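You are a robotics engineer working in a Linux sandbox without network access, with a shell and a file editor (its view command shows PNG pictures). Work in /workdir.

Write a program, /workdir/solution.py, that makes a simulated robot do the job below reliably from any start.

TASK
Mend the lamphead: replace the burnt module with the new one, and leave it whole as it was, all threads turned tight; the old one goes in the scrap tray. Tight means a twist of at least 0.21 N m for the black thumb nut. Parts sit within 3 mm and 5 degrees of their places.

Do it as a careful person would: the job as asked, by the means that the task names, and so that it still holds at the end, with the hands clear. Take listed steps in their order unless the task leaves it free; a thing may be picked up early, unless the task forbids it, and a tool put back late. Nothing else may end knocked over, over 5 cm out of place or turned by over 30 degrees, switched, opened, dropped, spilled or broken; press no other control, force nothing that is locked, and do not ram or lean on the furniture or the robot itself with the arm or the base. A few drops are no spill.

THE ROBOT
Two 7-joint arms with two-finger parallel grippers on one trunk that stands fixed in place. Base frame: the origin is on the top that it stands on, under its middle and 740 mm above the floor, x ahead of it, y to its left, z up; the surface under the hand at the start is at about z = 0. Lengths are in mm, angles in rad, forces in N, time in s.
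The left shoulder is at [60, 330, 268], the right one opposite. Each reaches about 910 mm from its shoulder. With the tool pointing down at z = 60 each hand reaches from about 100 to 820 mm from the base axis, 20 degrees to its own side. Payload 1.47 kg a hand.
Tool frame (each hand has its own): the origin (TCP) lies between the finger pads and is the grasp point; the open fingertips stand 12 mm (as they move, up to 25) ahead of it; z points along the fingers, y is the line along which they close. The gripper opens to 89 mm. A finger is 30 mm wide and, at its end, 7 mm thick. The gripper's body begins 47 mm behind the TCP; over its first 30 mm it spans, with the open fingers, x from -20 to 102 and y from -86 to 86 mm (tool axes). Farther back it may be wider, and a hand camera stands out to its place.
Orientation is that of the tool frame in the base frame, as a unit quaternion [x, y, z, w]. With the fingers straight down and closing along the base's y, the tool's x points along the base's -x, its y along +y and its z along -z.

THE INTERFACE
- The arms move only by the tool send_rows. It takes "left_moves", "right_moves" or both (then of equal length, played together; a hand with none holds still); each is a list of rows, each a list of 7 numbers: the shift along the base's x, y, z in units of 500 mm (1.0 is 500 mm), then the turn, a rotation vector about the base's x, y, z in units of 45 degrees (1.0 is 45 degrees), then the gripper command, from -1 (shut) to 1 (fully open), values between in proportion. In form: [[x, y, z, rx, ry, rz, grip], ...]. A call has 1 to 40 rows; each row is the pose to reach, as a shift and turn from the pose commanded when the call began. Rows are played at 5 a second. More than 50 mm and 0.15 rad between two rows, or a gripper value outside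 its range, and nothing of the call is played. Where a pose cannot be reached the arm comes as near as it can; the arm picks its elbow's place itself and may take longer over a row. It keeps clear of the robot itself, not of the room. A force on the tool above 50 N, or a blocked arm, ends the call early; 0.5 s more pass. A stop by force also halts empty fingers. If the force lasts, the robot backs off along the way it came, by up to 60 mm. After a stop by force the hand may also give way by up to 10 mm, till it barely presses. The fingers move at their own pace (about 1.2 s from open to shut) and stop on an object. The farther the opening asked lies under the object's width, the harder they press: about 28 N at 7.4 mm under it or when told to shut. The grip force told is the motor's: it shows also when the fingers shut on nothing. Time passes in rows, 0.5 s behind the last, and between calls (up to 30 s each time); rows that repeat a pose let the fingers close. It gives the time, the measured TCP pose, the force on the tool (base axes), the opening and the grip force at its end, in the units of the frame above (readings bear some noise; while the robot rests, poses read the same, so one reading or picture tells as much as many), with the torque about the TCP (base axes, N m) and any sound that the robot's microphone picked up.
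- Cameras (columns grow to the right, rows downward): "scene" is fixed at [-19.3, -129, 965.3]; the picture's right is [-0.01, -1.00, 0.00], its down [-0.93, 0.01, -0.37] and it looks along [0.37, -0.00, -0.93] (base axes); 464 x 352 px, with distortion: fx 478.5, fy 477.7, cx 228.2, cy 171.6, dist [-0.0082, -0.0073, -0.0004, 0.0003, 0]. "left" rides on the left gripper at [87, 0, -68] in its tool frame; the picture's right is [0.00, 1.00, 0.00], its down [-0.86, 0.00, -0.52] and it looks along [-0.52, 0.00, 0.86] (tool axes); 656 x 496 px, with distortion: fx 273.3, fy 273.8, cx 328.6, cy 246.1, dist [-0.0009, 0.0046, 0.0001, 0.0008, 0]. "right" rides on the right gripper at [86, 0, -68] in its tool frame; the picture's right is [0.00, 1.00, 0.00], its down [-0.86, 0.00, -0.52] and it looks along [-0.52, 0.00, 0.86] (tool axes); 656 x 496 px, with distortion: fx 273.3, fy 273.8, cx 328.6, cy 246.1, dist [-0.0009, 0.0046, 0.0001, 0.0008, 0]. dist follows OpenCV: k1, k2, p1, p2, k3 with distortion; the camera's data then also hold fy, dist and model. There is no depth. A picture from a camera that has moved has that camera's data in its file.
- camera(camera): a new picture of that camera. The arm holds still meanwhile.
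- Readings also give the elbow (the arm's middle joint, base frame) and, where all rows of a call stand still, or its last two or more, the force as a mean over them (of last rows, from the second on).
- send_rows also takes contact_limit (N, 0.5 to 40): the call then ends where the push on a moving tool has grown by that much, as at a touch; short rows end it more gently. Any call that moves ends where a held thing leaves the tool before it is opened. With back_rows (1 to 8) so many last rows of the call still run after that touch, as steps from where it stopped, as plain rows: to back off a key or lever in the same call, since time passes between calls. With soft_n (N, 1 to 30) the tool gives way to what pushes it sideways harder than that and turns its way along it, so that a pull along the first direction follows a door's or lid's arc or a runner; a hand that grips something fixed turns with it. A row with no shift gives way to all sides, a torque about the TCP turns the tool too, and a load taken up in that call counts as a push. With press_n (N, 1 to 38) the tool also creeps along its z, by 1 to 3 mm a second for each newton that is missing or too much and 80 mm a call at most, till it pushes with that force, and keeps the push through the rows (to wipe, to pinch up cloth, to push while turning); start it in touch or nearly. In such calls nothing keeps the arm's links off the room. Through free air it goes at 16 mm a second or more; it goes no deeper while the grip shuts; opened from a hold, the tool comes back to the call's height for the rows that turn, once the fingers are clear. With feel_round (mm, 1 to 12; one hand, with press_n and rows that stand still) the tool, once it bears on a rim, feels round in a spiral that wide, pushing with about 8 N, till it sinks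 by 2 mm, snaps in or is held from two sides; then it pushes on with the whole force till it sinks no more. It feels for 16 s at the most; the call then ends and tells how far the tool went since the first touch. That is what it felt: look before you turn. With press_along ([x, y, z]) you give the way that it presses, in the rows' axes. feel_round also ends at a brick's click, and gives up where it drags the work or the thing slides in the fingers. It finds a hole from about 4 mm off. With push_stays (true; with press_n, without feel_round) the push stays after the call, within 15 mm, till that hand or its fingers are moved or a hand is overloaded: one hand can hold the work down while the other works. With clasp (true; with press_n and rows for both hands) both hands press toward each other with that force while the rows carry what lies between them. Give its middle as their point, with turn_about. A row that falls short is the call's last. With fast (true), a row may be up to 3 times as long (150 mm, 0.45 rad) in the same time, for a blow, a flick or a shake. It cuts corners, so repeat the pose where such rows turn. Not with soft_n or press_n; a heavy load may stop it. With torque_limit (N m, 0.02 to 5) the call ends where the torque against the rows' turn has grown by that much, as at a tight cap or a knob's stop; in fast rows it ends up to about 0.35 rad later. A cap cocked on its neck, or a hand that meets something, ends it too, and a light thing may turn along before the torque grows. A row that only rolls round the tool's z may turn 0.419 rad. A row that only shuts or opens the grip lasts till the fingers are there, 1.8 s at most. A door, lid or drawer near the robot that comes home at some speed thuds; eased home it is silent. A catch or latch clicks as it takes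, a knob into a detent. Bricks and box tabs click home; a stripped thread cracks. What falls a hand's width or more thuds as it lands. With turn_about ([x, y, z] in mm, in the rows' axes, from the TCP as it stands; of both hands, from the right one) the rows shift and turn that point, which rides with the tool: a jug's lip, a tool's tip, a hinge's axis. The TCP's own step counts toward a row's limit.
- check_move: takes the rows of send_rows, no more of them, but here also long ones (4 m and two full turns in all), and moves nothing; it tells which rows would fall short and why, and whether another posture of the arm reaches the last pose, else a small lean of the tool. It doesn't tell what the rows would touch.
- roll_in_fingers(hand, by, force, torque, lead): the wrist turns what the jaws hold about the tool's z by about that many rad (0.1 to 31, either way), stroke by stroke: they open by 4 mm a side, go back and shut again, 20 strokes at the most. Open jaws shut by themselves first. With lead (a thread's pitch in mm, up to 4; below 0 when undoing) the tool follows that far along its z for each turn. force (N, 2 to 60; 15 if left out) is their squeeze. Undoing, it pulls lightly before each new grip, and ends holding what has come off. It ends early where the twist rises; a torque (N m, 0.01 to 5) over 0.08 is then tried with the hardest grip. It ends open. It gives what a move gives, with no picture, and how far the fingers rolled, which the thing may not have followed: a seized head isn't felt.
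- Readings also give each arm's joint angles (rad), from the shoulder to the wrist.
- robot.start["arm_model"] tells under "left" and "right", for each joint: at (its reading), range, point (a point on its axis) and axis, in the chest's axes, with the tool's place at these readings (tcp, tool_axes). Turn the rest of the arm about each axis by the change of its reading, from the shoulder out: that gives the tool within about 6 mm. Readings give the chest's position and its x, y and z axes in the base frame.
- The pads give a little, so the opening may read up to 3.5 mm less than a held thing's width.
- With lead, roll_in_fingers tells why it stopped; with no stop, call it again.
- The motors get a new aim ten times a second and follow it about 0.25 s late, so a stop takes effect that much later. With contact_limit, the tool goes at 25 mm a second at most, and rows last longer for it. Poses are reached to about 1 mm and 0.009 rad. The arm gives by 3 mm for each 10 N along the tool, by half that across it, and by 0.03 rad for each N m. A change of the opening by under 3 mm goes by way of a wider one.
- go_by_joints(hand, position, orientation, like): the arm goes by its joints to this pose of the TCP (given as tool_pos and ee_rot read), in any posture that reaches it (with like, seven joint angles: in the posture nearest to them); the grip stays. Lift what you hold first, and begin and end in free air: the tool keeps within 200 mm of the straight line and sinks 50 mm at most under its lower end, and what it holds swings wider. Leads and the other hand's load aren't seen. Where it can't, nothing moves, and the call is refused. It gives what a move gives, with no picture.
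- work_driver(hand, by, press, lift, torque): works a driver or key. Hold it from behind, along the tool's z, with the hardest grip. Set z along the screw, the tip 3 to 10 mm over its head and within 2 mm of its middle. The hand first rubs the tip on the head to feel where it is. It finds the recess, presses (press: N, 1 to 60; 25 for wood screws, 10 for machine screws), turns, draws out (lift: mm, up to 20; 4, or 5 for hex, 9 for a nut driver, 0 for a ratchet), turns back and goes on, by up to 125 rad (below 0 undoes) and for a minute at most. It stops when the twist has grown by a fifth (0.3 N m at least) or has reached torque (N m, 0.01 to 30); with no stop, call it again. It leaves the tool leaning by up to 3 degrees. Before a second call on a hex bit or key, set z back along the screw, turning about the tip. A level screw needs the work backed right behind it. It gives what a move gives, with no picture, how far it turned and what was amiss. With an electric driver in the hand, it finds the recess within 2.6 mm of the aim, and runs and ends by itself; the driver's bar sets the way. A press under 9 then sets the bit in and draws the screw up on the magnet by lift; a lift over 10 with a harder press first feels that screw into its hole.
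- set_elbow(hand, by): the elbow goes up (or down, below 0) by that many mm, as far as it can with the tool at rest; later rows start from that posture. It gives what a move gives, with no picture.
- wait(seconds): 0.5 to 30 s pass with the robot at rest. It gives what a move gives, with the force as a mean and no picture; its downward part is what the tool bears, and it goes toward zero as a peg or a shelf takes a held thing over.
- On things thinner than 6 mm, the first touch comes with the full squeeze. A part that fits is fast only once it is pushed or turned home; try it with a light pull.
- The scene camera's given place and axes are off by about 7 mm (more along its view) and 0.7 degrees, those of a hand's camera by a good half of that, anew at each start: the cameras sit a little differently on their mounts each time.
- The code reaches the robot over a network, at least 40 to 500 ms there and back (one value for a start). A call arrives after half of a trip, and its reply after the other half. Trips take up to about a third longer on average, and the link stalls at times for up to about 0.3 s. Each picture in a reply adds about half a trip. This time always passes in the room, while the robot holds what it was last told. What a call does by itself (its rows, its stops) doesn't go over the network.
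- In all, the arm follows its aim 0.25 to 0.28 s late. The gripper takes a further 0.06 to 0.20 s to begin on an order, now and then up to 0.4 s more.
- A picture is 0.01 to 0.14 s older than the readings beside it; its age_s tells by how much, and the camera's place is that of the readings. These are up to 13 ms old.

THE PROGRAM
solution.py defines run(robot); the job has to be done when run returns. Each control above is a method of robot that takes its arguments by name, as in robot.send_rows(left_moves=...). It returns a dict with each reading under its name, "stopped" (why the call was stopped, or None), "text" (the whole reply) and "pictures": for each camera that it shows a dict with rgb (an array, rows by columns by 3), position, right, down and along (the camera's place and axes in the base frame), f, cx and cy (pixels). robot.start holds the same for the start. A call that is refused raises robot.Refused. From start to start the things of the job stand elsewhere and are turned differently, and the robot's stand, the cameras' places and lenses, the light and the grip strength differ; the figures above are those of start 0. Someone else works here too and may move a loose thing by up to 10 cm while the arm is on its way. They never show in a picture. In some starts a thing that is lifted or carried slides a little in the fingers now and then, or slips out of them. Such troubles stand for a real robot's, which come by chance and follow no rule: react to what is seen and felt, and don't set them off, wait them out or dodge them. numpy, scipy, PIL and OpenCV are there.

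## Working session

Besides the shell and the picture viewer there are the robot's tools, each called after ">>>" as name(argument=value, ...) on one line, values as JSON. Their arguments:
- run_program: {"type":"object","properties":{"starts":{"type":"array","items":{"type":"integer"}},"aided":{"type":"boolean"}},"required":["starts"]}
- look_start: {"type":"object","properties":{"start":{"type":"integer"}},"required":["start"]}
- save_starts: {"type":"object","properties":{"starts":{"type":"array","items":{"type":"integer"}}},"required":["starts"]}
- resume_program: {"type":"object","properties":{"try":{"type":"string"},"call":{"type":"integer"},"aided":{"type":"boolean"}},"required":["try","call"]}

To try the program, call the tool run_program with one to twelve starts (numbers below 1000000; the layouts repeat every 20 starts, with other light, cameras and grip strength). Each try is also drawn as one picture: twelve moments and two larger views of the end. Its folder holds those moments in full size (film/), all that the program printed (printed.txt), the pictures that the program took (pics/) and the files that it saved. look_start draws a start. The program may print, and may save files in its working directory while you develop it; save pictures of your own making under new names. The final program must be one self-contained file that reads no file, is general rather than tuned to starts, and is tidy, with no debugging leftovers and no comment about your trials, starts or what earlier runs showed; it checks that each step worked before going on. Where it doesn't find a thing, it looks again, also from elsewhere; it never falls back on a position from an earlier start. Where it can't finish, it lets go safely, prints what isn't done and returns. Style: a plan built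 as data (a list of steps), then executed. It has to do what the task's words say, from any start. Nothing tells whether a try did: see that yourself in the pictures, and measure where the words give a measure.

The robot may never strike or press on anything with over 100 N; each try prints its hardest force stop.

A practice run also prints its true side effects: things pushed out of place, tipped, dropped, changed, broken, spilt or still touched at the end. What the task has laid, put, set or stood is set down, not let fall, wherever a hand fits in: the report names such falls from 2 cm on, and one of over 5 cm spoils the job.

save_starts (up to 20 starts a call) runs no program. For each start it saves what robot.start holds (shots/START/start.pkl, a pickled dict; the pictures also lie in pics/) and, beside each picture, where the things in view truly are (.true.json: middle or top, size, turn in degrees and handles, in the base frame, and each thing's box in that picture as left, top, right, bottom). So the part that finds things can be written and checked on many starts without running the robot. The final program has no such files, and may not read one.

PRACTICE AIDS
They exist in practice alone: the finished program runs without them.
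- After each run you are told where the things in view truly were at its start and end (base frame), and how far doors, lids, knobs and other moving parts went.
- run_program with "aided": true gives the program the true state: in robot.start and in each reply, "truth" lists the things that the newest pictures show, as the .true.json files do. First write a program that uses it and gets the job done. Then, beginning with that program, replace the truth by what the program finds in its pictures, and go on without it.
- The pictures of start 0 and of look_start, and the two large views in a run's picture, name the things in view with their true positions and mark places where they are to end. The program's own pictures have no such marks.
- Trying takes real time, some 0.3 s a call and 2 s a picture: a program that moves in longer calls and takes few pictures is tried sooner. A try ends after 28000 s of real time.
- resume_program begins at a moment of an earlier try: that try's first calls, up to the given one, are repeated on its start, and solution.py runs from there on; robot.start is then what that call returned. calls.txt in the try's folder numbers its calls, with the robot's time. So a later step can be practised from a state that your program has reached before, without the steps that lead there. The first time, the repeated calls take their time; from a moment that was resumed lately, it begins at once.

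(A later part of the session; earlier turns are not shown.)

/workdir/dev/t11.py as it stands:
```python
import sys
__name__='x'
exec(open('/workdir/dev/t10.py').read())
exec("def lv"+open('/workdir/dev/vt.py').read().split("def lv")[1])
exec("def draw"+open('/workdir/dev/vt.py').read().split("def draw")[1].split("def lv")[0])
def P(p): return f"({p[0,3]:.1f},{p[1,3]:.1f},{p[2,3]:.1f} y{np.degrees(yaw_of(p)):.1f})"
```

```bash
cd /workdir; sed -n 1,380p src/e_job.py
```

```text
# ---------------------------------------------------------------- the job

# Views for a search, each wider than the last: height, reach and winding of the wrist.
OUTLOOKS = ((170, 130, -1.0), (220, 170, 1.5), (260, 210, 0.0), (260, 250, -1.7), (300, 290, 1.7), (300, 290, 0.0))


class Job:
    def __init__(self, robot):
        self.arms = [Arm(robot, "left"), Arm(robot, "right")]
        self.main, self.helper = self.arms
        self.bench = Bench()
        self.things = self.bench.things
        self.survey_shifts = cycle((0, 40, -40))

    # ---- getting about

    def travel(self, arm, goal, hover=0.0):
        """Go to the height `hover` over the goal, if there is a way there and on to the goal itself."""
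        for _, route in self.bench.routes(arm, raised(goal, hover))[:4]:
            if arm.can_follow(route + [goal, raised(goal, HOVER + 20)] * bool(hover)):
                arm.go(*route, step=24 if arm.load else 36)
                if arm.elbow_sags:
                    arm.raise_elbow()
                return True
        return False

    def approach(self, arm, goals, hover=0.0):
        """Travel to the first of the goals that is in reach; gives that goal."""
        for goal in goals:
            self.park(self.helper if arm is self.main else self.main)
            if self.travel(arm, goal, hover):
                return goal
        return None

    def reach(self, arm, goals, what, hover=0.0):
        goal = self.approach(arm, goals, hover)
        if goal is None:
            raise Trouble(f"the {arm.name} hand finds no way to {what}")
        return goal

    def park(self, arm):
        """Move a hand up and aside, out of the other's way."""
        if norm(gap(arm.pose, arm.parking)[:3]) > 20 and not self.travel(arm, arm.parking):
            arm.go(upright(arm.pose, arm.parking[2, 3]))
            if not self.travel(arm, arm.parking):
                arm.go_by_joints(arm.parking)

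    # ---- looking

    def look_at(self, arm, pose, height, winding=0.0):
        """A picture of a place from about this height, with the wrist wound about so far."""
        radius = np.clip(apart(pose, arm.shoulder), 270, 590)
        stand = arm.shoulder @ frame(yaw=arm.bearing(pose)) @ frame(radius, 0, height)
        stand[0, 3] = max(stand[0, 3], 190)
        windings = winding - np.copysign(1, winding) * np.array([0, 0.5, -0.5, 1.0, 1.6, -1.0, 2.2])
        self.reach(arm, (arm.wound(stand, winding) @ frame(x=25) for winding in windings), "a view")
        return arm.look()

    def sight(self, thing, view, reach):
        """Whether the view shows the thing lying as before, near its last place; if so, its pose is renewed."""
        shape = thing.shape
        pose, score = upright(thing.pose, 0), 1.0
        if shape is not ON_EDGE:
            pose, score = search([view], shape, pose, reach, self.bench.screen([thing]))
        if score > 0.45:
            pose, score = (fit_nut if shape in FALLEN_NUTS else refine_level)([view], shape, pose)
        if score > 0.45 and shape is NUT:
            standing, *fallen = (fit_nut([view], guise, pose)[1] for guise in thing.guises)
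            score *= max(fallen) < max(standing + 0.08, 0.72)
        if score > 0.45:
            thing.pose = pose
        return score > 0.45

    def likeliest(self, thing, shape, views, around, reach, rejected=()):
        """The best match for a thing that shows this shape, on the table or on top of something."""
        screen = self.bench.screen([thing])

        def screened(eye, points):
            return np.any([screen(eye, points)] + [norm(points[..., :2] - pose[:2, 3], axis=-1) < 25 for pose in rejected], 0)

        floors = (0, 15, 35, 65, 95) if shape.is_plate else (0, 12.5) if shape.core else (0,)
        matches = [search(views, shape, upright(around, z), reach, screened) for z in floors]
        return max(matches, key=lambda match: match[1] - match[0][2, 3] / 600)

    def measure(self, thing, views, around):
        """Whether close views show the thing, in any of its guises; if so, its pose is renewed."""
        fits = []
        for shape in thing.guises:
            pose, score = self.likeliest(thing, shape, views, around, 60 if shape.is_plate else 10)
            support = score
            if score > 0.3 and thing in self.bench.nuts:
                pose, support = fit_nut(views, shape, pose)
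                score = support
            elif score > 0.3 and shape is not TRAY:
                pose, support = refine_resting(views, shape, pose)
            if pose[2, 3] < -2.5 or shape in (LENS, REFLECTOR) and not self.bench.stands_out(thing, views, pose):
                support = 0.0
            fits.append((score * support, shape, pose))
        quality, shape, pose = max(fits, key=lambda fit: fit[0])
        if quality > 0.3:
            thing.place, thing.shape, thing.pose = "table", shape, facing_top(views, pose) if shape is ON_EDGE else pose
        return quality > 0.3

    def seek(self, thing, arm):
        """Look for a loose thing round its last place, ever more widely; tells whether it was found."""
        rejected = []
        if not arm.load:
            arm.spread(89)
        for height, reach, winding in OUTLOOKS:
            view = self.look_at(arm, thing.pose, height, winding)
            pose, score = max((self.likeliest(thing, shape, [view], thing.pose, reach, rejected)
                               for shape in thing.guises if shape is FACE_DOWN or not shape.tilt), key=lambda match: match[1])
            if score > 0.35:
                views = [self.look_at(arm, pose, 130 + max(pose[2, 3], 20), winding) for winding in (-1.7, 0, 1.7)]
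                if self.measure(thing, views, pose):
                    return True
                rejected.append(pose)
        return False

    def find(self, thing, arm):
        if not self.seek(thing, arm):
            raise Trouble(f"the {thing.name} is nowhere to be seen")

    def feel_for(self, plate):
        """Feel with the fingertips how high over its seat a plate lies on the lamphead; far below 0 if it is not there."""
        arm, seat, opening = self.main, self.bench.seat(plate), plate.shape.width - 16
        arm.spread(opening)
        hands = [seat @ frame(z=plate.shape.height + fingertip(opening), yaw=turn) for turn in plate.shape.turns()]
        clearance = STUD_TOP + 12 - seat[2, 3]
        hand = self.reach(arm, arm.handy(hands), "the lamphead", hover=clearance)
        arm.settle(raised(hand, clearance), 1.0)
        arm.feel_to(raised(hand, -6), 3, step=1.5)
        height = arm.pose[2, 3] - hand[2, 3]
        arm.lift(clearance + 10 - height)
        return height

    def retrace(self, thing):
        """Find a part that has got away: on the table, or else on the lamphead if it was near there."""
        seat, is_plate = self.bench.seat(thing), thing.shape.is_plate
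        off = apart(thing.pose, seat)
        if not (is_plate and off < 12 and abs(self.feel_for(thing)) < 3):
            if self.seek(thing, self.main):
                return
            height = self.feel_for(thing) if is_plate and off < 120 else 0
            if off >= 120 or height < -3:
                raise Trouble(f"the {thing.name} is nowhere to be seen")
            seat = raised(seat, height * (height > 3))
        thing.place, thing.shape, thing.pose = "lamp", thing.guises[0], seat

    def check_hold(self, arm, resting=False):
        """Measure how the load sits in the hand: while it rests, how far along; when lifted, how far it has slid down."""
        shape, view = arm.load.shape.held_mark or arm.load.shape, arm.look()
        spread = (4, 0.01, 0.05, 1e-5, 1e-5, 1e-5) if resting else (0.2, 0.01, 5, 1e-5, 1e-5, 1e-5)
        if shape.is_plate:
            spread = (4, 0.1, 5, 0.002, 0.1, 0.003)
        square = frame(*arm.hold[:3, 3]) @ twist([0, 0, 0, *carry(frame(yaw=yaw_of(arm.hold)), lean_of(arm.hold))])
        pose, support = max((refine([view], shape, raised(view.hand @ square, -drop), spread, reach=16)
                             for drop in (0, 10)[:2 - resting]), key=lambda fit: round(fit[1] * 5))
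        if support > 0.35:
            arm.hold = inv(view.hand) @ pose @ inv(square) @ arm.hold
            arm.check_load()
        return support > 0.35

    # ---- picking up and setting down

    def grasps(self, arm, thing, leans, shifts):
        """Poses of the open hand round a loose thing that touch nothing else."""
        shape = thing.shape
        for along, up in shifts:
            for lean in leans:
                low = max(shape.grip - fingertip(shape.width) + up, 15 * np.sin(abs(lean)))
                tips = twist([along, 0, low, 0, lean, 0]) @ frame(z=fingertip(shape.width))
                hands = [thing.pose @ frame(yaw=turn) @ tips for turn in shape.turns()]
                hands = [hand for hand in arm.handy(hands) if not arm.has_missed(hand)]
                yield from [hand for hand in hands if self.bench.is_clear(hand, shape.width + 22, [thing])][:3]

    def pick_up(self, thing, arm, grasp):
        """Go down round a loose thing, shut the fingers on it and lift it a little."""
        arm.settle(raised(grasp, 22), 0.7)
        if arm.feel_to(grasp, 4):
            thing.place = "lost"
            raise Trouble(f"the fingers met something beside the {thing.name}")
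        if arm.pose[2, 3] > grasp[2, 3] + 0.8:
            arm.feel_to(grasp, 4)
        arm.close_on(thing)
        if not thing.shape.tilt:
            self.check_hold(arm, resting=True)
        arm.lift(12)

    def take(self, thing, arm, leans=(0,), shifts=((0, 0),)):
        """Pick a loose thing up; False where this hand cannot get at it."""
        shape = thing.shape
        for _ in range(5):
            arm.spread(shape.width + 22)
            grasp = self.approach(arm, self.grasps(arm, thing, leans, shifts), HOVER)
            if grasp is None:
                return False
            expected = thing.pose
            if lies_flat(expected) and not self.sight(thing, arm.look(), 110):
                self.find(thing, arm)
                if thing.shape is not shape:
                    break
            elif apart(expected, thing.pose) < 8 and abs(yaw_of(inv(expected) @ thing.pose)) < 0.15:
                self.pick_up(thing, arm, thing.pose @ inv(expected) @ grasp)
                return True
        raise Trouble(f"the {thing.name} does not keep its place")

    def hand_over(self, thing, taker):
        """Move a thing that the taker cannot grasp squarely to a place where it can."""
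        giver = self.helper if taker is self.main else self.main
        leans = (0.25, -0.25, 0.45, -0.45)
        alongs = (0, 35, -35, 65, -65) if thing.shape.is_plate else (0, 7, -7)
        shifts = [(along, up) for up in (0, 3.5) for along in alongs]
        for arm, manner in ((taker, (0,)), (giver, (0,)), (taker, leans), (giver, leans)):
            if self.take(thing, arm, manner, shifts):
                return self.lay_aside(arm, taker)
        if not any(self.drag(thing, arm) for arm in (taker, giver)):
            raise Trouble(f"neither hand can get at the {thing.name}")

    def drag(self, thing, arm):
        """Press the fingertips on a thing that lies too close to something and drag it clear; False if this hand cannot."""
        opening = 34 * thing.shape.is_plate
        arm.spread(opening)
        for hand, shift in self.bench.drags(arm, thing, opening)[:6]:
            if self.approach(arm, [hand], 20) is not None and arm.can_follow([hand, shift @ hand]):
                arm.settle(raised(hand, 20), 0.7)
                thing.place = "lost"
                if arm.lower(raised(hand, -8), 3):
                    thing.pose = shift @ thing.pose
                    arm.slide(shift @ arm.pose)
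                arm.lift(25)
                self.find(thing, arm)
                return True
        return False

    def turn_over(self, thing):
        """Tip a toppled thing toward upright: grasp it leaning one way and set it down leaning the other."""
        arm = self.main
        arm.spread(thing.shape.width + 22)
        for grasp, shape, pose in self.bench.tippings(arm, thing, thing.pose):
            if self.approach(arm, [grasp], HOVER) is not None:
                self.pick_up(thing, arm, grasp)
                thing.shape, arm.hold = shape, inv(grasp) @ pose
                arm.check_load()
                return self.lay_aside(arm, arm)
        self.hand_over(thing, arm)

    def fetch(self, thing, arm):
        """Get a loose thing squarely into this hand."""
        if thing.place == "lost":
            self.retrace(thing)
        if thing.place == "lamp":
            return self.unscrew(thing) if thing.shape is NUT else self.lift_off(thing)
        for _ in range(6):
            if thing.shape.tilt:
                self.turn_over(thing)
            elif lies_flat(thing.pose) and self.take(thing, arm):
                return
            else:
                self.hand_over(thing, arm)
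        raise Trouble(f"the {arm.name} hand cannot get at the {thing.name}")

    def set_down(self, arm, hand, place):
        """Lower the load by touch to where it should rest, and let go of it there."""
        thing, floor = arm.load, TRAY_FLOOR if place == "tray" else 0
        on_fingertips = floor + fingertip(arm.opening)
        arm.settle(raised(hand, arm.pose[2, 3] - hand[2, 3]), 1.5)
        arm.lower(raised(hand, max(-4, on_fingertips - 1.5 - hand[2, 3])), 3)
        if arm.pose[2, 3] > max(hand[2, 3], on_fingertips) + 8:
            if place == "table":
                self.bench.block(hand, thing.shape)
            raise Trouble(f"the {thing.name} met something on the way down")
        arm.release(place)
        thing.pose = upright(thing.pose, floor)
        arm.go(raised(arm.pose, HOVER + 10))

    def lay_aside(self, arm, taker):
        """Set the load down on the table: a nut at its end of the rest if that is free, all else on any free place."""
        thing, bench, hands = arm.load, self.bench, []
        if thing.shape is NUT and not bench.heights(bench.rest_for(thing)[None, :3, 3], 30).any():
            hands = arm.handy([bench.rest_for(thing) @ frame(yaw=turn) @ inv(arm.hold) for turn in NUT.turns()])
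            hands = [hand for hand in hands if bench.is_clear(hand, NUT.width + 24, [thing])][:4]
        hand = self.approach(arm, hands, hover=20)
        if hand is None:
            hand = self.reach(arm, bench.spots(arm, taker), f"a free place for the {thing.name}", hover=20)
        spot = hand @ arm.hold
        if thing.shape.is_plate:
            self.check_hold(arm)
        self.set_down(arm, spot @ inv(arm.hold), "table")
        if thing.shape.tilt or not self.sight(thing, arm.look(), 60):
            self.find(thing, arm)

    def check_rest(self):
        """Whether the nuts lie ready as a rest for a plate; one that has strayed is laid back."""
        arm, bench = self.main, self.bench
        view = self.look_at(arm, bench.rest, 180)
        for nut in bench.nuts:
            if nut.place == "lost" or not self.sight(nut, view, 110):
                self.find(nut, arm)
        for nut in bench.nuts:
            if not bench.is_at_rest(nut):
                self.fetch(nut, arm)
                self.lay_aside(arm, arm)
        return all(bench.is_at_rest(nut) for nut in bench.nuts)

    def grip_deeper(self, arm):
        """Lay a plate across the two nuts for a moment, so that the fingers can take it with more than their tips."""
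        thing = arm.load
        hand = self.approach(arm, self.bench.over_rest(arm), hover=20)
        if hand is None:
            return
        lying = hand @ arm.hold
        self.check_hold(arm)
        hand = lying @ inv(arm.hold)
        arm.settle(raised(hand, 12), 1.0)
        if arm.feel_to(raised(hand, -5), 3) and abs(self.underside() - NUT.height) < 4:
            arm.release("table")
            thing.pose = upright(thing.pose, NUT.height)
            arm.feel_to(upright(arm.pose, NUT.height + thing.shape.grip - UNDERCUT), 4)
            arm.close_on(thing)
            self.check_hold(arm, resting=True)
        arm.lift(15)

    # ---- at the lamphead

    def lower_over(self, thing, hands):
        """Bring the open fingers round a part that sits in the lamphead."""
        arm = self.main
        arm.spread(thing.shape.width + (16 if thing.shape is NUT else 24))
        grasp = self.reach(arm, hands, f"the {thing.name}", hover=20)
        arm.settle(raised(grasp, 20), 0.5)
        if arm.feel_to(grasp, 5):
            thing.place = "lost"
            raise Trouble(f"the fingers met something beside the {thing.name}")

    def across_lamp(self, poses):
        """Of a part's poses, those at which the fingers close across the lamphead."""
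        return [pose for pose in poses if abs(np.sin(yaw_of(pose) - yaw_of(self.bench.lamp))) < 0.5]

    def lift_off(self, thing):
        arm = self.main
        hands = [thing.pose @ frame(z=thing.shape.grip - UNDERCUT * thing.shape.is_plate, yaw=turn) for turn in thing.shape.turns()]
        self.lower_over(thing, arm.handy(self.across_lamp(hands)))
        arm.close_on(thing)
        arm.lift(STUD_TOP + 8 - thing.seat[1] if thing.shape.is_plate else 22)

    def at_stud(self, nut):
        """Poses of the hand round a nut that sits on its stud."""
        grasp = self.bench.seat(nut) @ frame(z=NUT.grip)
        return [self.main.wound(grasp, winding) for winding in (0, 0.7, -0.7, 1.4, -1.4)]

    def unscrew(self, nut):
        """Turn a nut off its stud. The fingers go back down as it climbs, to end with a deep grip."""
        arm = self.main
        self.lower_over(nut, self.at_stud(nut))
        height = arm.pose[2, 3]
        arm.pinch(nut)
        for _ in range(7):
            _, stopped = arm.roll(-31, torque=0.6)
            if stopped:
                break
            arm.feel_to(raised(arm.pose, height + 2 - arm.pose[2, 3]), 4)
        if abs(arm.opening - NUT.width) > 3:      # a nut that is off its thread can bind on the stud's tip
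            arm.pinch(nut)
            if arm.feel_to(raised(arm.pose, NUT_FREE - NUT_LOOSE), 6, step=1.5):
                raise Trouble(f"the {nut.name} does not come off ({stopped or 'it turns on and on'})")
        nut.pose = arm.pose @ frame(z=NUT_FREE - arm.pose[2, 3])
        arm.take_up(nut)
        arm.lift(16)
        self.unwind(arm)

    def unwind(self, arm):
        """Turn the wrist back after rolling and bring the elbow up again."""
        self.approach(arm, [arm.wound(arm.pose, 0)])
        arm.raise_elbow()

    def bring_over_seat(self, thing, seats, entry):
        """Carry the load to just over the height `entry` at its seat; gives the pose that it is to have."""
        arm = self.main
```

```bash
cd /workdir; sed -n 381,725p src/e_job.py
```

```text
        hands = [upright(seat, entry) @ inv(arm.hold) for seat in seats]
        seat = self.reach(arm, hands, f"the seat of the {thing.name}", hover=12) @ arm.hold
        if not self.check_hold(arm) or thing.shape is NUT and arm.hold[2, 3] < -NUT.grip - 5:
            raise Trouble(f"the {thing.name} has slid in the fingers")
        return upright(seat, thing.seat[1])

    def underside(self):
        return (self.main.pose @ self.main.hold)[2, 3]

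    # ---- the steps of the plan

    def survey(self):
        """Look the table over from both sides and find the things on it."""
        bench, views, shift = self.bench, [], next(self.survey_shifts)
        for arm in self.arms:
            arm.go(upright(arm.pose, arm.parking[2, 3]))
        for arm in self.arms:
            self.park(arm)
        for arm in self.arms:
            own = [arm.look()]
            for x, y, yaw in ((350, 330, -PI / 2), (350, 100, PI), (300, 50, PI / 2)):
                if self.approach(arm, [frame(x + shift, y * arm.side, arm.parking[2, 3], yaw * arm.side)]) is not None:
                    own.append(arm.look())
            arm.camera.learn_table(own)
            views += own
        bare = np.any([(value > 0.5) & seen for value, seen in (overhead(view, "table", GROUND) for view in views)], 0)
        bare = ~ndimage.binary_opening(~bare)
        leaflet, score = find_leaflet(GROUND, bare)
        back = GROUND[bare.mean(1) > 0.2, 0, 0].max(initial=600)
        bench.fixtures = [(frame(back + WALL.length / 2), WALL)] + [(leaflet, LEAFLET)] * int(score > 0.7)
        for name, z in (("hood", self.things["hood"].seat[1]), ("scrap tray", 0), ("new module", 0)):
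            thing = self.things[name]
            pose, score = search(views, thing.shape, frame(350, 0, z, -PI / 2), 620, bench.screen([thing]) if not z else None)
            if score < 0.35:
                raise Trouble(f"the {name} is nowhere to be seen")
            thing.pose = pose
            if z:
                bench.set_lamp(pose)
        bench.bare = bare | (bench.heights(GROUND, 30) > 0)
        module = self.things["new module"].pose
        self.main, self.helper = sorted(self.arms, key=lambda arm: apart(arm.shoulder, bench.lamp) + 0.1 * apart(arm.shoulder, module))

    def measure_lamp(self):
        """Find the lamphead's exact pose, and the camera's error with it, from views all round the hood."""
        arm, hood = self.main, self.things["hood"]
        arm.spread(89)
        views = []
        wide = [frame(60 * (-1) ** (i // 2), 0, 200, i * PI / 4) for i in range(8)]
        close = [frame(0, 0, 150 if i % 2 else 112, i * PI / 2) for i in range(4)]
        for stands, order in ((wide, 1), (close, -1)):
            hands = [self.bench.lamp @ stand for stand in stands]
            for hand in sorted(arm.handy(hands), key=lambda hand: order * arm.winding(hand)):
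                if self.approach(arm, [hand]) is not None:
                    views.append(arm.look())
            if len(views) < 4:
                raise Trouble("too few views of the lamphead are in reach")
            pose, support = refine_level(views, HOOD, hood.pose, reach=16, calibrate=True)
            if support < 0.6:
                raise Trouble("the hood's outline does not fit the pictures")
            self.bench.set_lamp(pose)
        arm.camera.doubt = 0.01

    def choose_rest(self):
        """Pick the place for the nuts: close to the lamphead, and with room for the plates in easy reach of it."""
        bench, hood, rated = self.bench, self.things["hood"], []
        bench.rest = None
        for cost, rest in bench.places(hood, self.main, self.main, 0, count=30):
            bench.rest = rest
            if all(apart(bench.rest_for(nut), self.main.shoulder) > FOLDED + 15 for nut in bench.nuts):
                costs = [cost for cost, _ in bench.places(hood, self.main, self.main, 0, count=20)]
                rated.append((cost + apart(rest, bench.lamp) + 3 * np.mean(costs or [1000]), rest))
        if not rated:
            raise Trouble("there is no room on the table")
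        bench.rest = min(rated, key=lambda rating: rating[0])[1]

    def remove(self, name):
        """Take a nut or a plate off the lamphead and lay it on the table."""
        thing = self.things[name]
        if thing.place == "lost":
            self.retrace(thing)
        if thing.place != "table":
            self.fetch(thing, self.main)
            self.lay_aside(self.main, self.main)
        elif not lies_flat(thing.pose):
            self.hand_over(thing, self.main)

    def nest_brightness(self):
        """How white the tops of the three modules are."""
        arm, lamp = self.main, self.bench.lamp
        arm.spread(70)
        self.reach(arm, arm.handy([lamp @ frame(z=150, yaw=yaw) @ frame(x=45) for yaw in np.arange(4) * PI / 2]), "a view of the modules")
        view = arm.look()
        rim = np.array([(x, y, NEST_FLOOR + MODULE.height) for x in (-13, 0, 13) for y in (-13, 0, 13) if x or y])
        return [np.median(view.sample(view.measure("white"), carry(lamp @ frame(x), rim))) for x in NESTS]

    def spot_burnt(self):
        whiteness = self.nest_brightness()
        darkest, second = np.sort(whiteness)[:2]
        if darkest > 0.2 or second < 0.5:
            raise Trouble("the modules do not show which one is burnt")
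        burnt = self.things["burnt module"]
        burnt.seat = self.things["new module"].seat = (NESTS[int(np.argmin(whiteness))], NEST_FLOOR)
        burnt.pose = self.bench.seat(burnt)

    def over_tray_floor(self, view, pose):
        """Whether the view shows the scrap tray all round this place."""
        value, seen = overhead(view, TRAY.tone, carry(upright(pose, TRAY_FLOOR), disc(60).outline()[0]))
        return seen.sum() > 8 and np.mean(value[seen] > 0.3) > 0.7

    def lies_in_tray(self, view):
        """Whether the view shows the burnt module in the scrap tray."""
        tray = self.things["scrap tray"].pose
        pose, score = search([view], SCRAPPED, upright(tray, TRAY_FLOOR), 40,
                             lambda eye, points: TRAY.depth(*np.moveaxis(carry(inv(tray), points), -1, 0)[:2]) > 0)
        return score > 0.3 and self.over_tray_floor(view, pose)

    def scrap(self, name):
        """Take the burnt module out and set it down in the scrap tray."""
        thing, tray = self.things[name], self.things["scrap tray"]
        if thing.place == "lost" and apart(thing.pose, tray.pose) < 150:
            nearest = min(self.arms, key=lambda arm: apart(arm.shoulder, tray.pose))
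            self.find(tray, nearest)
            if self.lies_in_tray(self.look_at(nearest, tray.pose, 110)):
                thing.place, thing.pose = "tray", tray.pose
                return
        for arm in (self.main, self.helper):
            if self.main.load:
                self.lay_aside(self.main, arm)
            self.fetch(thing, arm)
            for _ in range(3):
                floors = [tray.pose @ frame(z=TRAY_FLOOR, yaw=turn) @ inv(arm.hold) for turn in np.arange(8) * PI / 4]
                hand = self.approach(arm, arm.handy(floors)[:3], hover=50)
                if hand is None:
                    break
                if self.over_tray_floor(arm.look(), tray.pose):
                    self.set_down(arm, hand, "tray")
                    if self.lies_in_tray(arm.look()):
                        return
                    thing.place = "lost"
                    raise Trouble(f"the {name} is not to be seen in the tray")
                self.find(tray, arm)
        raise Trouble("neither hand can get at the scrap tray")

    def nest(self, name):
        """Set the new module into the empty nest."""
        arm, thing = self.main, self.things[name]
        self.remove(name)
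        self.fetch(thing, arm)
        hands = [self.bench.seat(thing) @ frame(yaw=turn) @ inv(arm.hold) for turn in MODULE.turns()]
        seats = [hand @ arm.hold for hand in arm.handy(self.across_lamp(hands))]
        seat = self.bring_over_seat(thing, seats, NEST_FLOOR + MODULE.height)
        hand = seat @ inv(arm.hold)
        arm.settle(raised(hand, MODULE.height + 4))
        on_fingertips = NEST_RIM + fingertip(MODULE.width)

        def is_down(slack):
            return self.underside() < NEST_FLOOR + slack or arm.pose[2, 3] < on_fingertips + 0.7

        arm.lower(raised(hand, on_fingertips - 3.5 - hand[2, 3]), 4)
        if not is_down(1.5) and self.underside() < NEST_RIM + 3:
            arm.move(arm.pose, press_n=8, feel_round=3)
        if not is_down(2.5):
            raise Trouble(f"the {name} does not go down into its nest")
        arm.release("lamp")
        thing.pose = seat
        arm.lift(35)
        thing.pose, support = refine_level([arm.look()], MODULE, seat)
        if support < 0.45 or apart(thing.pose, seat) > 1.8 or abs(yaw_of(inv(seat) @ thing.pose)) > 0.06:
            raise Trouble(f"the {name} does not sit squarely in its nest")

    def stack(self, name):
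        """Thread a plate onto the two studs and lower it to its seat, if it can be the way round it was."""
        arm, thing = self.main, self.things[name]
        self.remove(name)
        ready = self.check_rest()
        self.fetch(thing, arm)
        if ready:
            self.grip_deeper(arm)
        seats = [self.bench.seat(thing) @ frame(yaw=turn) for turn in thing.shape.turns()]
        seat = self.bring_over_seat(thing, [seat for seat in seats if arm.handy([seat @ inv(arm.hold)])], STUD_TOP)
        for along, across in ((0, 0), (0, 0), (1.2, 0), (-1.2, 0), (0, 1.2), (0, -1.2)):
            hand = seat @ frame(along, across) @ inv(arm.hold)
            arm.settle(raised(hand, STUD_TOP + 4 - thing.seat[1]))
            arm.feel_to(raised(hand, STUD_TOP - 8 - thing.seat[1]), 9, step=2)
            height = STUD_TOP + 1
            while thing.seat[1] + 0.8 < self.underside() < height - 2.5:
                height = self.underside()
                arm.feel_to(raised(arm.pose, thing.seat[1] - 3 - height), 9)
            if self.underside() < thing.seat[1] + 2.2:
                arm.release("lamp")
                thing.pose = seat
                return arm.lift(18)
            arm.lift(STUD_TOP + 14 - self.underside())
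            if not self.check_hold(arm):
                break
        raise Trouble(f"the {name} does not go onto the studs")

    def start_nut(self, nut):
        """Set a nut onto the beginning of its stud's thread."""
        arm = self.main
        self.fetch(nut, arm)
        seat = self.bring_over_seat(nut, [hand @ arm.hold for hand in self.at_stud(nut)], STUD_TOP)
        over = upright(self.bench.seat(nut), STUD_TOP + 3) @ frame(yaw=yaw_of(seat) - yaw_of(self.bench.lamp))
        for along, across in ((0, 0), (1.2, 0), (-1.2, 0), (0, 1.2), (0, -1.2)):
            hand = over @ frame(along, across) @ inv(arm.hold)
            arm.settle(hand, 0.3)
            arm.feel_to(raised(hand, -13), 5, step=1.5)
            if self.underside() >= STUD_TOP - 4.5:
                arm.move(arm.pose, press_n=6, feel_round=2.5)
            if self.underside() < STUD_TOP - 4.5:
                nut.place, nut.pose, arm.load = "lamp", upright(over, self.underside()), None
                return
            arm.lift(hand[2, 3] - arm.pose[2, 3])
        raise Trouble(f"the {nut.name} does not go onto its stud")

    def screw_on(self, name):
        """Put a nut on its stud and turn it down until it is tight on the hood."""
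        arm, nut = self.main, self.things[name]
        self.remove(name)
        self.start_nut(nut)
        left, stopped = (STUD_TOP - 4 - nut.seat[1]) / THREAD_PITCH * 2 * PI, ""
        for _ in range(7):
            rolled, stopped = arm.roll(float(np.clip(left, 1, 31)), TIGHT)
            left -= rolled
            if stopped or left < 0.5:
                break
        if "torque" not in stopped:
            raise Trouble(f"the {name} did not come tight ({stopped or 'the twist never rose'})")
        arm.lift(25)
        self.unwind(arm)
        seat = self.bench.seat(nut)
        nut.pose, support = refine([arm.look()], NUT, raised(seat, 1), (0.2, 0.2, 4, 1e-5, 1e-5, 1e-5), reach=12)
        if support < 0.35 or nut.pose[2, 3] > seat[2, 3] + 2.5:
            raise Trouble(f"the {name} has stopped short of the hood")

    def check_tight(self, name):
        """Try a nut once more: it must bear the full twist without turning on."""
        arm, nut = self.main, self.things[name]
        self.lower_over(nut, self.at_stud(nut))
        for _ in range(3):
            rolled, stopped = arm.roll(1.5, TIGHT)
            if "torque" in stopped and rolled < 0.25:
                arm.lift(25)
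                return self.unwind(arm)
        raise Trouble(f"the {name} does not bear the twist")

    def inspect(self):
        """See that the hood sits in its place."""
        hood = self.things["hood"]
        self.main.spread(89)
        views = [self.look_at(self.main, hood.pose, 190, winding) for winding in (0.8, -0.8)]
        pose, support = refine(views, HOOD, self.bench.seat(hood), (3, 3, 3, 1e-5, 0.03, 0.05))
        miss = gap(self.bench.seat(hood), pose)
        if support < 0.6 or norm(miss[:3]) > 2.5 or norm(miss[3:]) > 0.04:
            raise Trouble("the hood does not sit in its place")

    def clear_hands(self):
        for arm in self.arms:
            self.park(arm)

    # ---- after trouble

    def recover(self):
        """Get the hands free of the work and empty, and the arms untwisted, so that the step can begin anew."""
        for arm in self.arms:
            if not arm.load and arm.opening < NUT.width + 4:
                arm.set_fingers(NUT.width + 16)
            on_lamp = arm.load and self.bench.heights(arm.pose[None, :3, 3], 20)[0] > 50
            height = max(20, STUD_TOP + 10 - (arm.pose @ arm.hold)[2, 3]) if on_lamp else 25
            if arm.pose[2, 3] < 150 and arm.can_follow([raised(arm.pose, height)]):
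                arm.lift(height)
            if arm.load:
                self.lay_aside(arm, self.main)
        for arm in self.arms:
            if arm.is_twisted and self.approach(arm, [frame(380, 330 * arm.side, 380, PI)]) is not None:
                arm.go_by_joints(arm.pose)
                arm.raise_elbow()

    def let_go(self):
        """Put down whatever is held where it is, and move the hands off."""
        for arm in self.arms:
            if arm.load:
                arm.feel_to(raised(arm.pose, -(arm.pose @ arm.hold)[2, 3] - 5), 3)
                arm.release("lost")
        self.clear_hands()


PLAN = [
    ("find the things on the table", Job.survey),
    ("measure the lamphead", Job.measure_lamp),
    ("choose a place for the nuts", Job.choose_rest),
    ("unscrew the first nut", Job.remove, "first nut"),
    ("unscrew the second nut", Job.remove, "second nut"),
    ("take the hood off", Job.remove, "hood"),
    ("take the lens plate off", Job.remove, "lens plate"),
    ("take the reflector off", Job.remove, "reflector"),
    ("tell which module is burnt", Job.spot_burnt),
    ("put the burnt module in the scrap tray", Job.scrap, "burnt module"),
    ("set the new module in", Job.nest, "new module"),
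    ("put the reflector back", Job.stack, "reflector"),
    ("put the lens plate back", Job.stack, "lens plate"),
    ("put the hood back", Job.stack, "hood"),
    ("screw the first nut on", Job.screw_on, "first nut"),
    ("screw the second nut on", Job.screw_on, "second nut"),
    ("check that the first nut is tight", Job.check_tight, "first nut"),
    ("check that the second nut is tight", Job.check_tight, "second nut"),
    ("look the lamphead over", Job.inspect),
    ("move the hands clear", Job.clear_hands),
]
ATTEMPTS = 6


def attempt(robot, what, action, *arguments):
    """Whether an action went through; says what was amiss if not."""
    try:
        action(*arguments)
    except (Trouble, ValueError, robot.Refused) as trouble:
        print(f"{what}: {trouble}")
        return False
    return True


def carry_out(robot, job, what, step, *arguments):
    """Whether a step of the plan got done. It is begun again after trouble, once the hands are empty."""
    for _ in range(ATTEMPTS):
        if attempt(robot, what, step, job, *arguments):
            return True
        any(attempt(robot, "free the hands", job.recover) for _ in range(4))
        if any(arm.load for arm in job.arms):
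            break
    return False


def run(robot):
    job = Job(robot)
    for number, step in enumerate(PLAN):
        if not carry_out(robot, job, *step):
            attempt(robot, "let go", job.let_go)
            print("Not done: " + "; ".join(what for what, *_ in PLAN[number:]))
            return
    print("Done: the lamphead is mended, both nuts are tight and the burnt module is in the scrap tray.")
```

```bash
cd /workdir; for r in 8 1 4 9 3; do echo == $r; cat runs/033_start$r/printed.txt | head -20; grep -n -i -E "drag|slide" runs/033_start$r/log.txt | head -10; done; cat dev/debug.py; cat dev/x_plate.py; cat dev/t23.py
```

```text
== 8
[608] DROP hood (240.3,-199.0,132.6 y-91.5 l0.0,-0.2)
[612] take the hood off: the hood slipped out of the fingers
[698] DROP reflector (242.8,-178.2,121.0 y-89.4 l-0.2,-0.3)
[701] take the reflector off: the reflector slipped out of the fingers
[849] DROP reflector (253.2,-184.5,76.3 y-89.2 l-0.2,-0.1)
[1146] DROP hood (283.5,-160.3,97.1 y-90.7 l-0.2,-0.1)
[1150] put the hood back: the hood slipped out of the fingers
[1183] put the hood back: neither hand can get at the hood
Not done: put the hood back; look the lamphead over
656:[1183] drag . hood right -> False 
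657:[1183] drag . hood left -> False 
661:[1183] drag . hood right -> False 
662:[1183] drag . hood left -> False 
666:[1183] drag . hood right -> False 
667:[1183] drag . hood left -> False 
671:[1183] drag . hood right -> False 
672:[1183] drag . hood left -> False 
676:[1183] drag . hood right -> False 
677:[1183] drag . hood left -> False 
== 1
[658] DROP lens plate (199.7,-49.9,107.1 y-90.4 l-0.0,-0.0)
[662] take the lens plate off: the lens plate slipped out of the fingers
[698] DROP lens plate (231.4,-144.2,130.4 y-90.3 l-0.1,-0.4)
[725] take the lens plate off: neither hand can get at the lens plate
Not done: take the lens plate off; take the reflector off; put the reflector back; put the lens plate back; put the hood back; look the lamphead over
191:[725] drag . lens plate right -> False 
192:[725] drag . lens plate left -> False 
196:[725] drag . lens plate right -> False 
197:[725] drag . lens plate left -> False 
201:[725] drag . lens plate right -> False 
202:[725] drag . lens plate left -> False 
206:[725] drag . lens plate right -> False 
207:[725] drag . lens plate left -> False 
== 4
[640] DROP hood (369.3,-287.8,105.8 y-90.0 l0.2,-0.2)
[645] take the hood off: the hood slipped out of the fingers
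[744] DROP reflector (301.0,-199.6,112.4 y-90.3 l0.2,-0.0)
[749] take the reflector off: the reflector slipped out of the fingers
[794] DROP reflector (286.7,-274.1,130.7 y-122.1 l-0.0,0.1)
[911] take the reflector off: neither hand can get at the reflector
Not done: take the reflector off; put the reflector back; put the lens plate back; put the hood back; look the lamphead over
234:[860] drag . reflector right -> False 
251:[911] drag . reflector left -> False 
269:[958] drag . reflector right -> False 
287:[1009] drag . reflector left -> False 
305:[1056] drag . reflector right -> False 
322:[1107] drag . reflector left -> False 
340:[1154] drag . reflector right -> False 
357:[1204] drag . reflector left -> False 
== 9
[686] DROP lens plate (315.3,-230.5,121.7 y-91.8 l-0.0,0.2)
[691] take the lens plate off: the lens plate slipped out of the fingers
[722] take the lens plate off: neither hand can get at the lens plate
Not done: take the lens plate off; take the reflector off; put the reflector back; put the lens plate back; put the hood back; look the lamphead over
166:[722] drag . lens plate right -> False 
167:[722] drag . lens plate left -> False 
172:[728] drag . lens plate right -> False 
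173:[728] drag . lens plate left -> False 
178:[731] drag . lens plate right -> False 
179:[731] drag . lens plate left -> False 
183:[731] drag . lens plate right -> False 
184:[731] drag . lens plate left -> False 
188:[731] drag . lens plate right -> False 
189:[731] drag . lens plate left -> False 
== 3
[604] DROP hood (318.9,68.9,122.7 y-90.2 l-0.1,0.1)
[607] take the hood off: the hood slipped out of the fingers
[702] DROP lens plate (338.4,155.2,128.5 y-85.8 l-0.0,0.0)
[705] take the lens plate off: the lens plate slipped out of the fingers
Done: the lamphead is mended, both nuts are tight and the burnt module is in the scrap tray.


# ================================================================ development logging
import pickle as _pk, time as _tm, sys as _sys, traceback as _tb
_LOG = open("log.txt", "w")
_STATE = {"n": 0, "job": None, "t": 0}
def _log(*a):
    print(f"[{_STATE['t']:.0f}]", *a, file=_LOG); _LOG.flush()
def _p(pose):
    if pose is None: return "None"
    lean = np.degrees(gap(np.eye(4), frame(yaw=-yaw_of(pose)) @ pose)[3:5])
    return f"({pose[0,3]:.1f},{pose[1,3]:.1f},{pose[2,3]:.1f} y{np.degrees(yaw_of(pose)):.1f} l{lean[0]:.1f},{lean[1]:.1f})"
def _fmt(x):
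    if isinstance(x, np.ndarray) and x.shape == (4, 4): return _p(x)
    if isinstance(x, (Thing, Arm)): return x.name
    if isinstance(x, Shape): return x.tone + (f"{x.tilt:.1f}" if x.tilt else "")
    if isinstance(x, View): return f"view{x.n}"
    if isinstance(x, (float, np.floating)): return f"{x:.2f}"
    if isinstance(x, (tuple, list)) and len(x) < 4: return "[" + " ".join(map(_fmt, x)) + "]"
    if isinstance(x, (str, int, bool, np.bool_)) or x is None: return str(x)[:200]
    return "."
def _trace(owner, name):
    f = owner[name] if isinstance(owner, dict) else getattr(owner, name)
    def g(*a, **k):
        try: r = f(*a, **k)
        except Trouble as e: r = e
        extra = ""
        if a and isinstance(a[0], Arm):
            m = a[0]; _STATE["t"] = m.reply["time_s"]
            extra = f" @{_p(m.pose)} op{m.opening} F{m.read('ft_force').tolist()} j{m.read('joint angles').round(1).tolist()}" + (f" STOP {m.reply['stopped'][:140]}" if m.reply["stopped"] else "")
            if name == "move": a = (a[0], a[-1])
        if name == "check_hold": extra = " hold" + _p(a[1].hold)
        if isinstance(r, Trouble):
            _log(name, *[_fmt(x) for x in a], "-> TROUBLE", extra, a[0].reply["text"][-300:].replace("\n", "|") if "short" in str(r) and isinstance(a[0], Arm) else ""); raise r
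        if name in ("measure", "sight"): extra = _p(a[1].pose) + a[1].shape.tone + f" tilt{a[1].shape.tilt:.1f}"
        if name != "search" or len(a[0]) > 1 or r[1] > 0.35: _log(name, *[_fmt(x) for x in a], "->", _fmt(r), extra)
        return r
    if isinstance(owner, dict): owner[name] = g
    else: setattr(owner, name, g)
for _n in ("move", "roll", "set_fingers", "raise_elbow", "go_by_joints", "slide"): _trace(Arm, _n)
for _n in ("check_hold", "nest_brightness", "lies_in_tray", "over_tray_floor", "measure", "check_rest", "feel_for", "sight", "drag"): _trace(Job, _n)
for _n in ("refine", "find_leaflet", "search", "fit_nut"): _trace(globals(), _n)
def _look(self):
    o = self.robot.camera(camera=self.name)
    v = View(self.camera, o["pictures"][self.name], self.pose, self.opening)
    _STATE["n"] += 1; v.n = _STATE["n"]
    pic = dict(o["pictures"][self.name]); pic["rgb"] = cv2.imencode(".png", pic["rgb"])[1]
    _pk.dump({"picture": pic, "hand": v.hand, "opening": self.opening, "camera": vars(self.camera), "truth": o.get("truth"), "hold": self.hold if self.load else None,
              "load": self.load and self.load.name}, open(f"v{v.n:03d}.pkl", "wb"))
    near = [f"{t['name']}{t['centre']}y{t['yaw']}t{t['tilt']}" for t in o.get("truth") or [] if "centre" in t and (t["tilt"] > 3 or np.hypot(*(np.array(t["centre"][:2]) - v.hand[:2, 3])) < 130 and not (t["centre"][2] in (51, 64, 77, 84, 85, 99) and abs(t["centre"][0] % 50 - 25) > 22 and v.hand[2, 3] > 0))]
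    _log("look", self.name, v.n, _p(v.hand), *near)
    return v
Arm.look = _look
def _can(self, poses):
    try: t = self.robot.check_move(**self.rows(self.pose, poses))["text"]
    except self.robot.Refused as e: t = "fall short REFUSED " + str(e)
    if "fall short" in t: _log("  no way", self.name, _p(poses[-1]), len(poses), t[:170])
    return "fall short" not in t
Arm.can_follow = _can
def attempt(robot, what, action, *arguments):
    _log("=====", what)
    try:
        action(*arguments)
    except (Trouble, robot.Refused) as trouble:
        _STATE["prints"] = _STATE.get("prints", 0) + 1
        if _STATE.get("last") != str(trouble) and _STATE["prints"] < 9: print(f"[{_STATE['t']:.0f}] {what}: {str(trouble)[:130]}")
        _STATE["last"] = str(trouble); _log("!!!!!", what, trouble)
        if "slipped" in str(trouble):
            j = arguments[0] if arguments else action.__self__
            for m in j.arms:
                if m.pose[2, 3] < 300:
                    _log("   slip at", _p(m.pose), m.opening, m.reply["stopped"], [m.reply[k] for k in m.reply if "sound" in k])
                    for t in j.things.values():
                        if t.place == "lost": _log("   lost", t.name, _p(t.pose))
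        return False
    if what == "measure the lamphead":
        j = arguments[0]; _log("camera", gap(np.eye(4), j.main.camera.error).round(4), _p(j.bench.lamp))
    return True
_run = run
def run(robot):
    try: _run(robot)
    except Exception as e:
        _log(_tb.format_exc()); print("CRASH", repr(e), _tb.extract_tb(e.__traceback__)[-1][1:3])

_go, _lift, _DONE = Arm.go, Arm.lift, set()
def _fall(self):
    print(f"[{_STATE['t']:.0f}] DROP", self.load.name, _p(self.pose @ self.hold)); _log("##### DROP", self.load.name, _p(self.pose @ self.hold))
    self.set_fingers(self.opening + 8); self.set_fingers(0); self.check_load()
def _rng(self): return np.random.default_rng(int(abs(self.pose[0, 3]) * 1000))
def _drop_lift(self, height):
    if self.load and self.load.shape.is_plate and height > 25 and (self.load.name, "lift") not in _DONE:
        _DONE.add((self.load.name, "lift")); rng = _rng(self)
        if rng.random() < 0.15:
            _lift(self, height * min(1, rng.uniform(0.6, 1.5))); _fall(self)
    _lift(self, height)
def _drop_go(self, *waypoints, **manner):
    if self.load and self.load.shape.is_plate and len(waypoints) > 4:
        seat = _STATE["job"].bench.seat(self.load)
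        near = [i for i, w in enumerate(waypoints) if apart(w @ self.hold, seat) < 130]
        key = (self.load.name, "off" if near and near[0] == 0 else "on")
        if near and key not in _DONE:
            _DONE.add(key); rng = _rng(self)
            if rng.random() < 0.5:
                _go(self, *waypoints[:rng.choice([i for i in near if apart(waypoints[i] @ self.hold, seat) > 25] or near) + 1], **manner); _fall(self)
    _go(self, *waypoints, **manner)
_init = Job.__init__
def _job_init(self, robot): _init(self, robot); _STATE["job"] = self
Job.__init__ = _job_init
Arm.go, Arm.lift = _drop_go, _drop_lift
PLAN[8:] = [p for p in PLAN[8:] if p[1] in (Job.stack, Job.inspect)]
exec(open('/workdir/dev/t11.py').read())
def L(x,y,z,yaw): return frame(x,y,z,np.radians(yaw))
for s,name,pose in ((8,'hood',L(290,-253,0,-103)),(1,'reflector',L(298,-197,0,-86)),(1,'lens plate',L(89,-83,0,-108)),(16,'hood',L(328,-2,0,-89)),(3,'reflector',L(462,134,12,-84)),(2,'first nut',L(468,185,0,0))):
    if s not in B: print(s,'no map'); continue
    j,b,a=setup(s); t=b.things[name]; t.place='table'; t.pose=pose
    for arm in j.arms:
        t0=time.time(); d=b.drags(arm,t,34*t.shape.is_plate)
        print(s,name,arm.name,len(d),[(P(h),sh[:2,3].round().tolist()) for h,sh in d[:2]],f'{time.time()-t0:.1f}s')
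```

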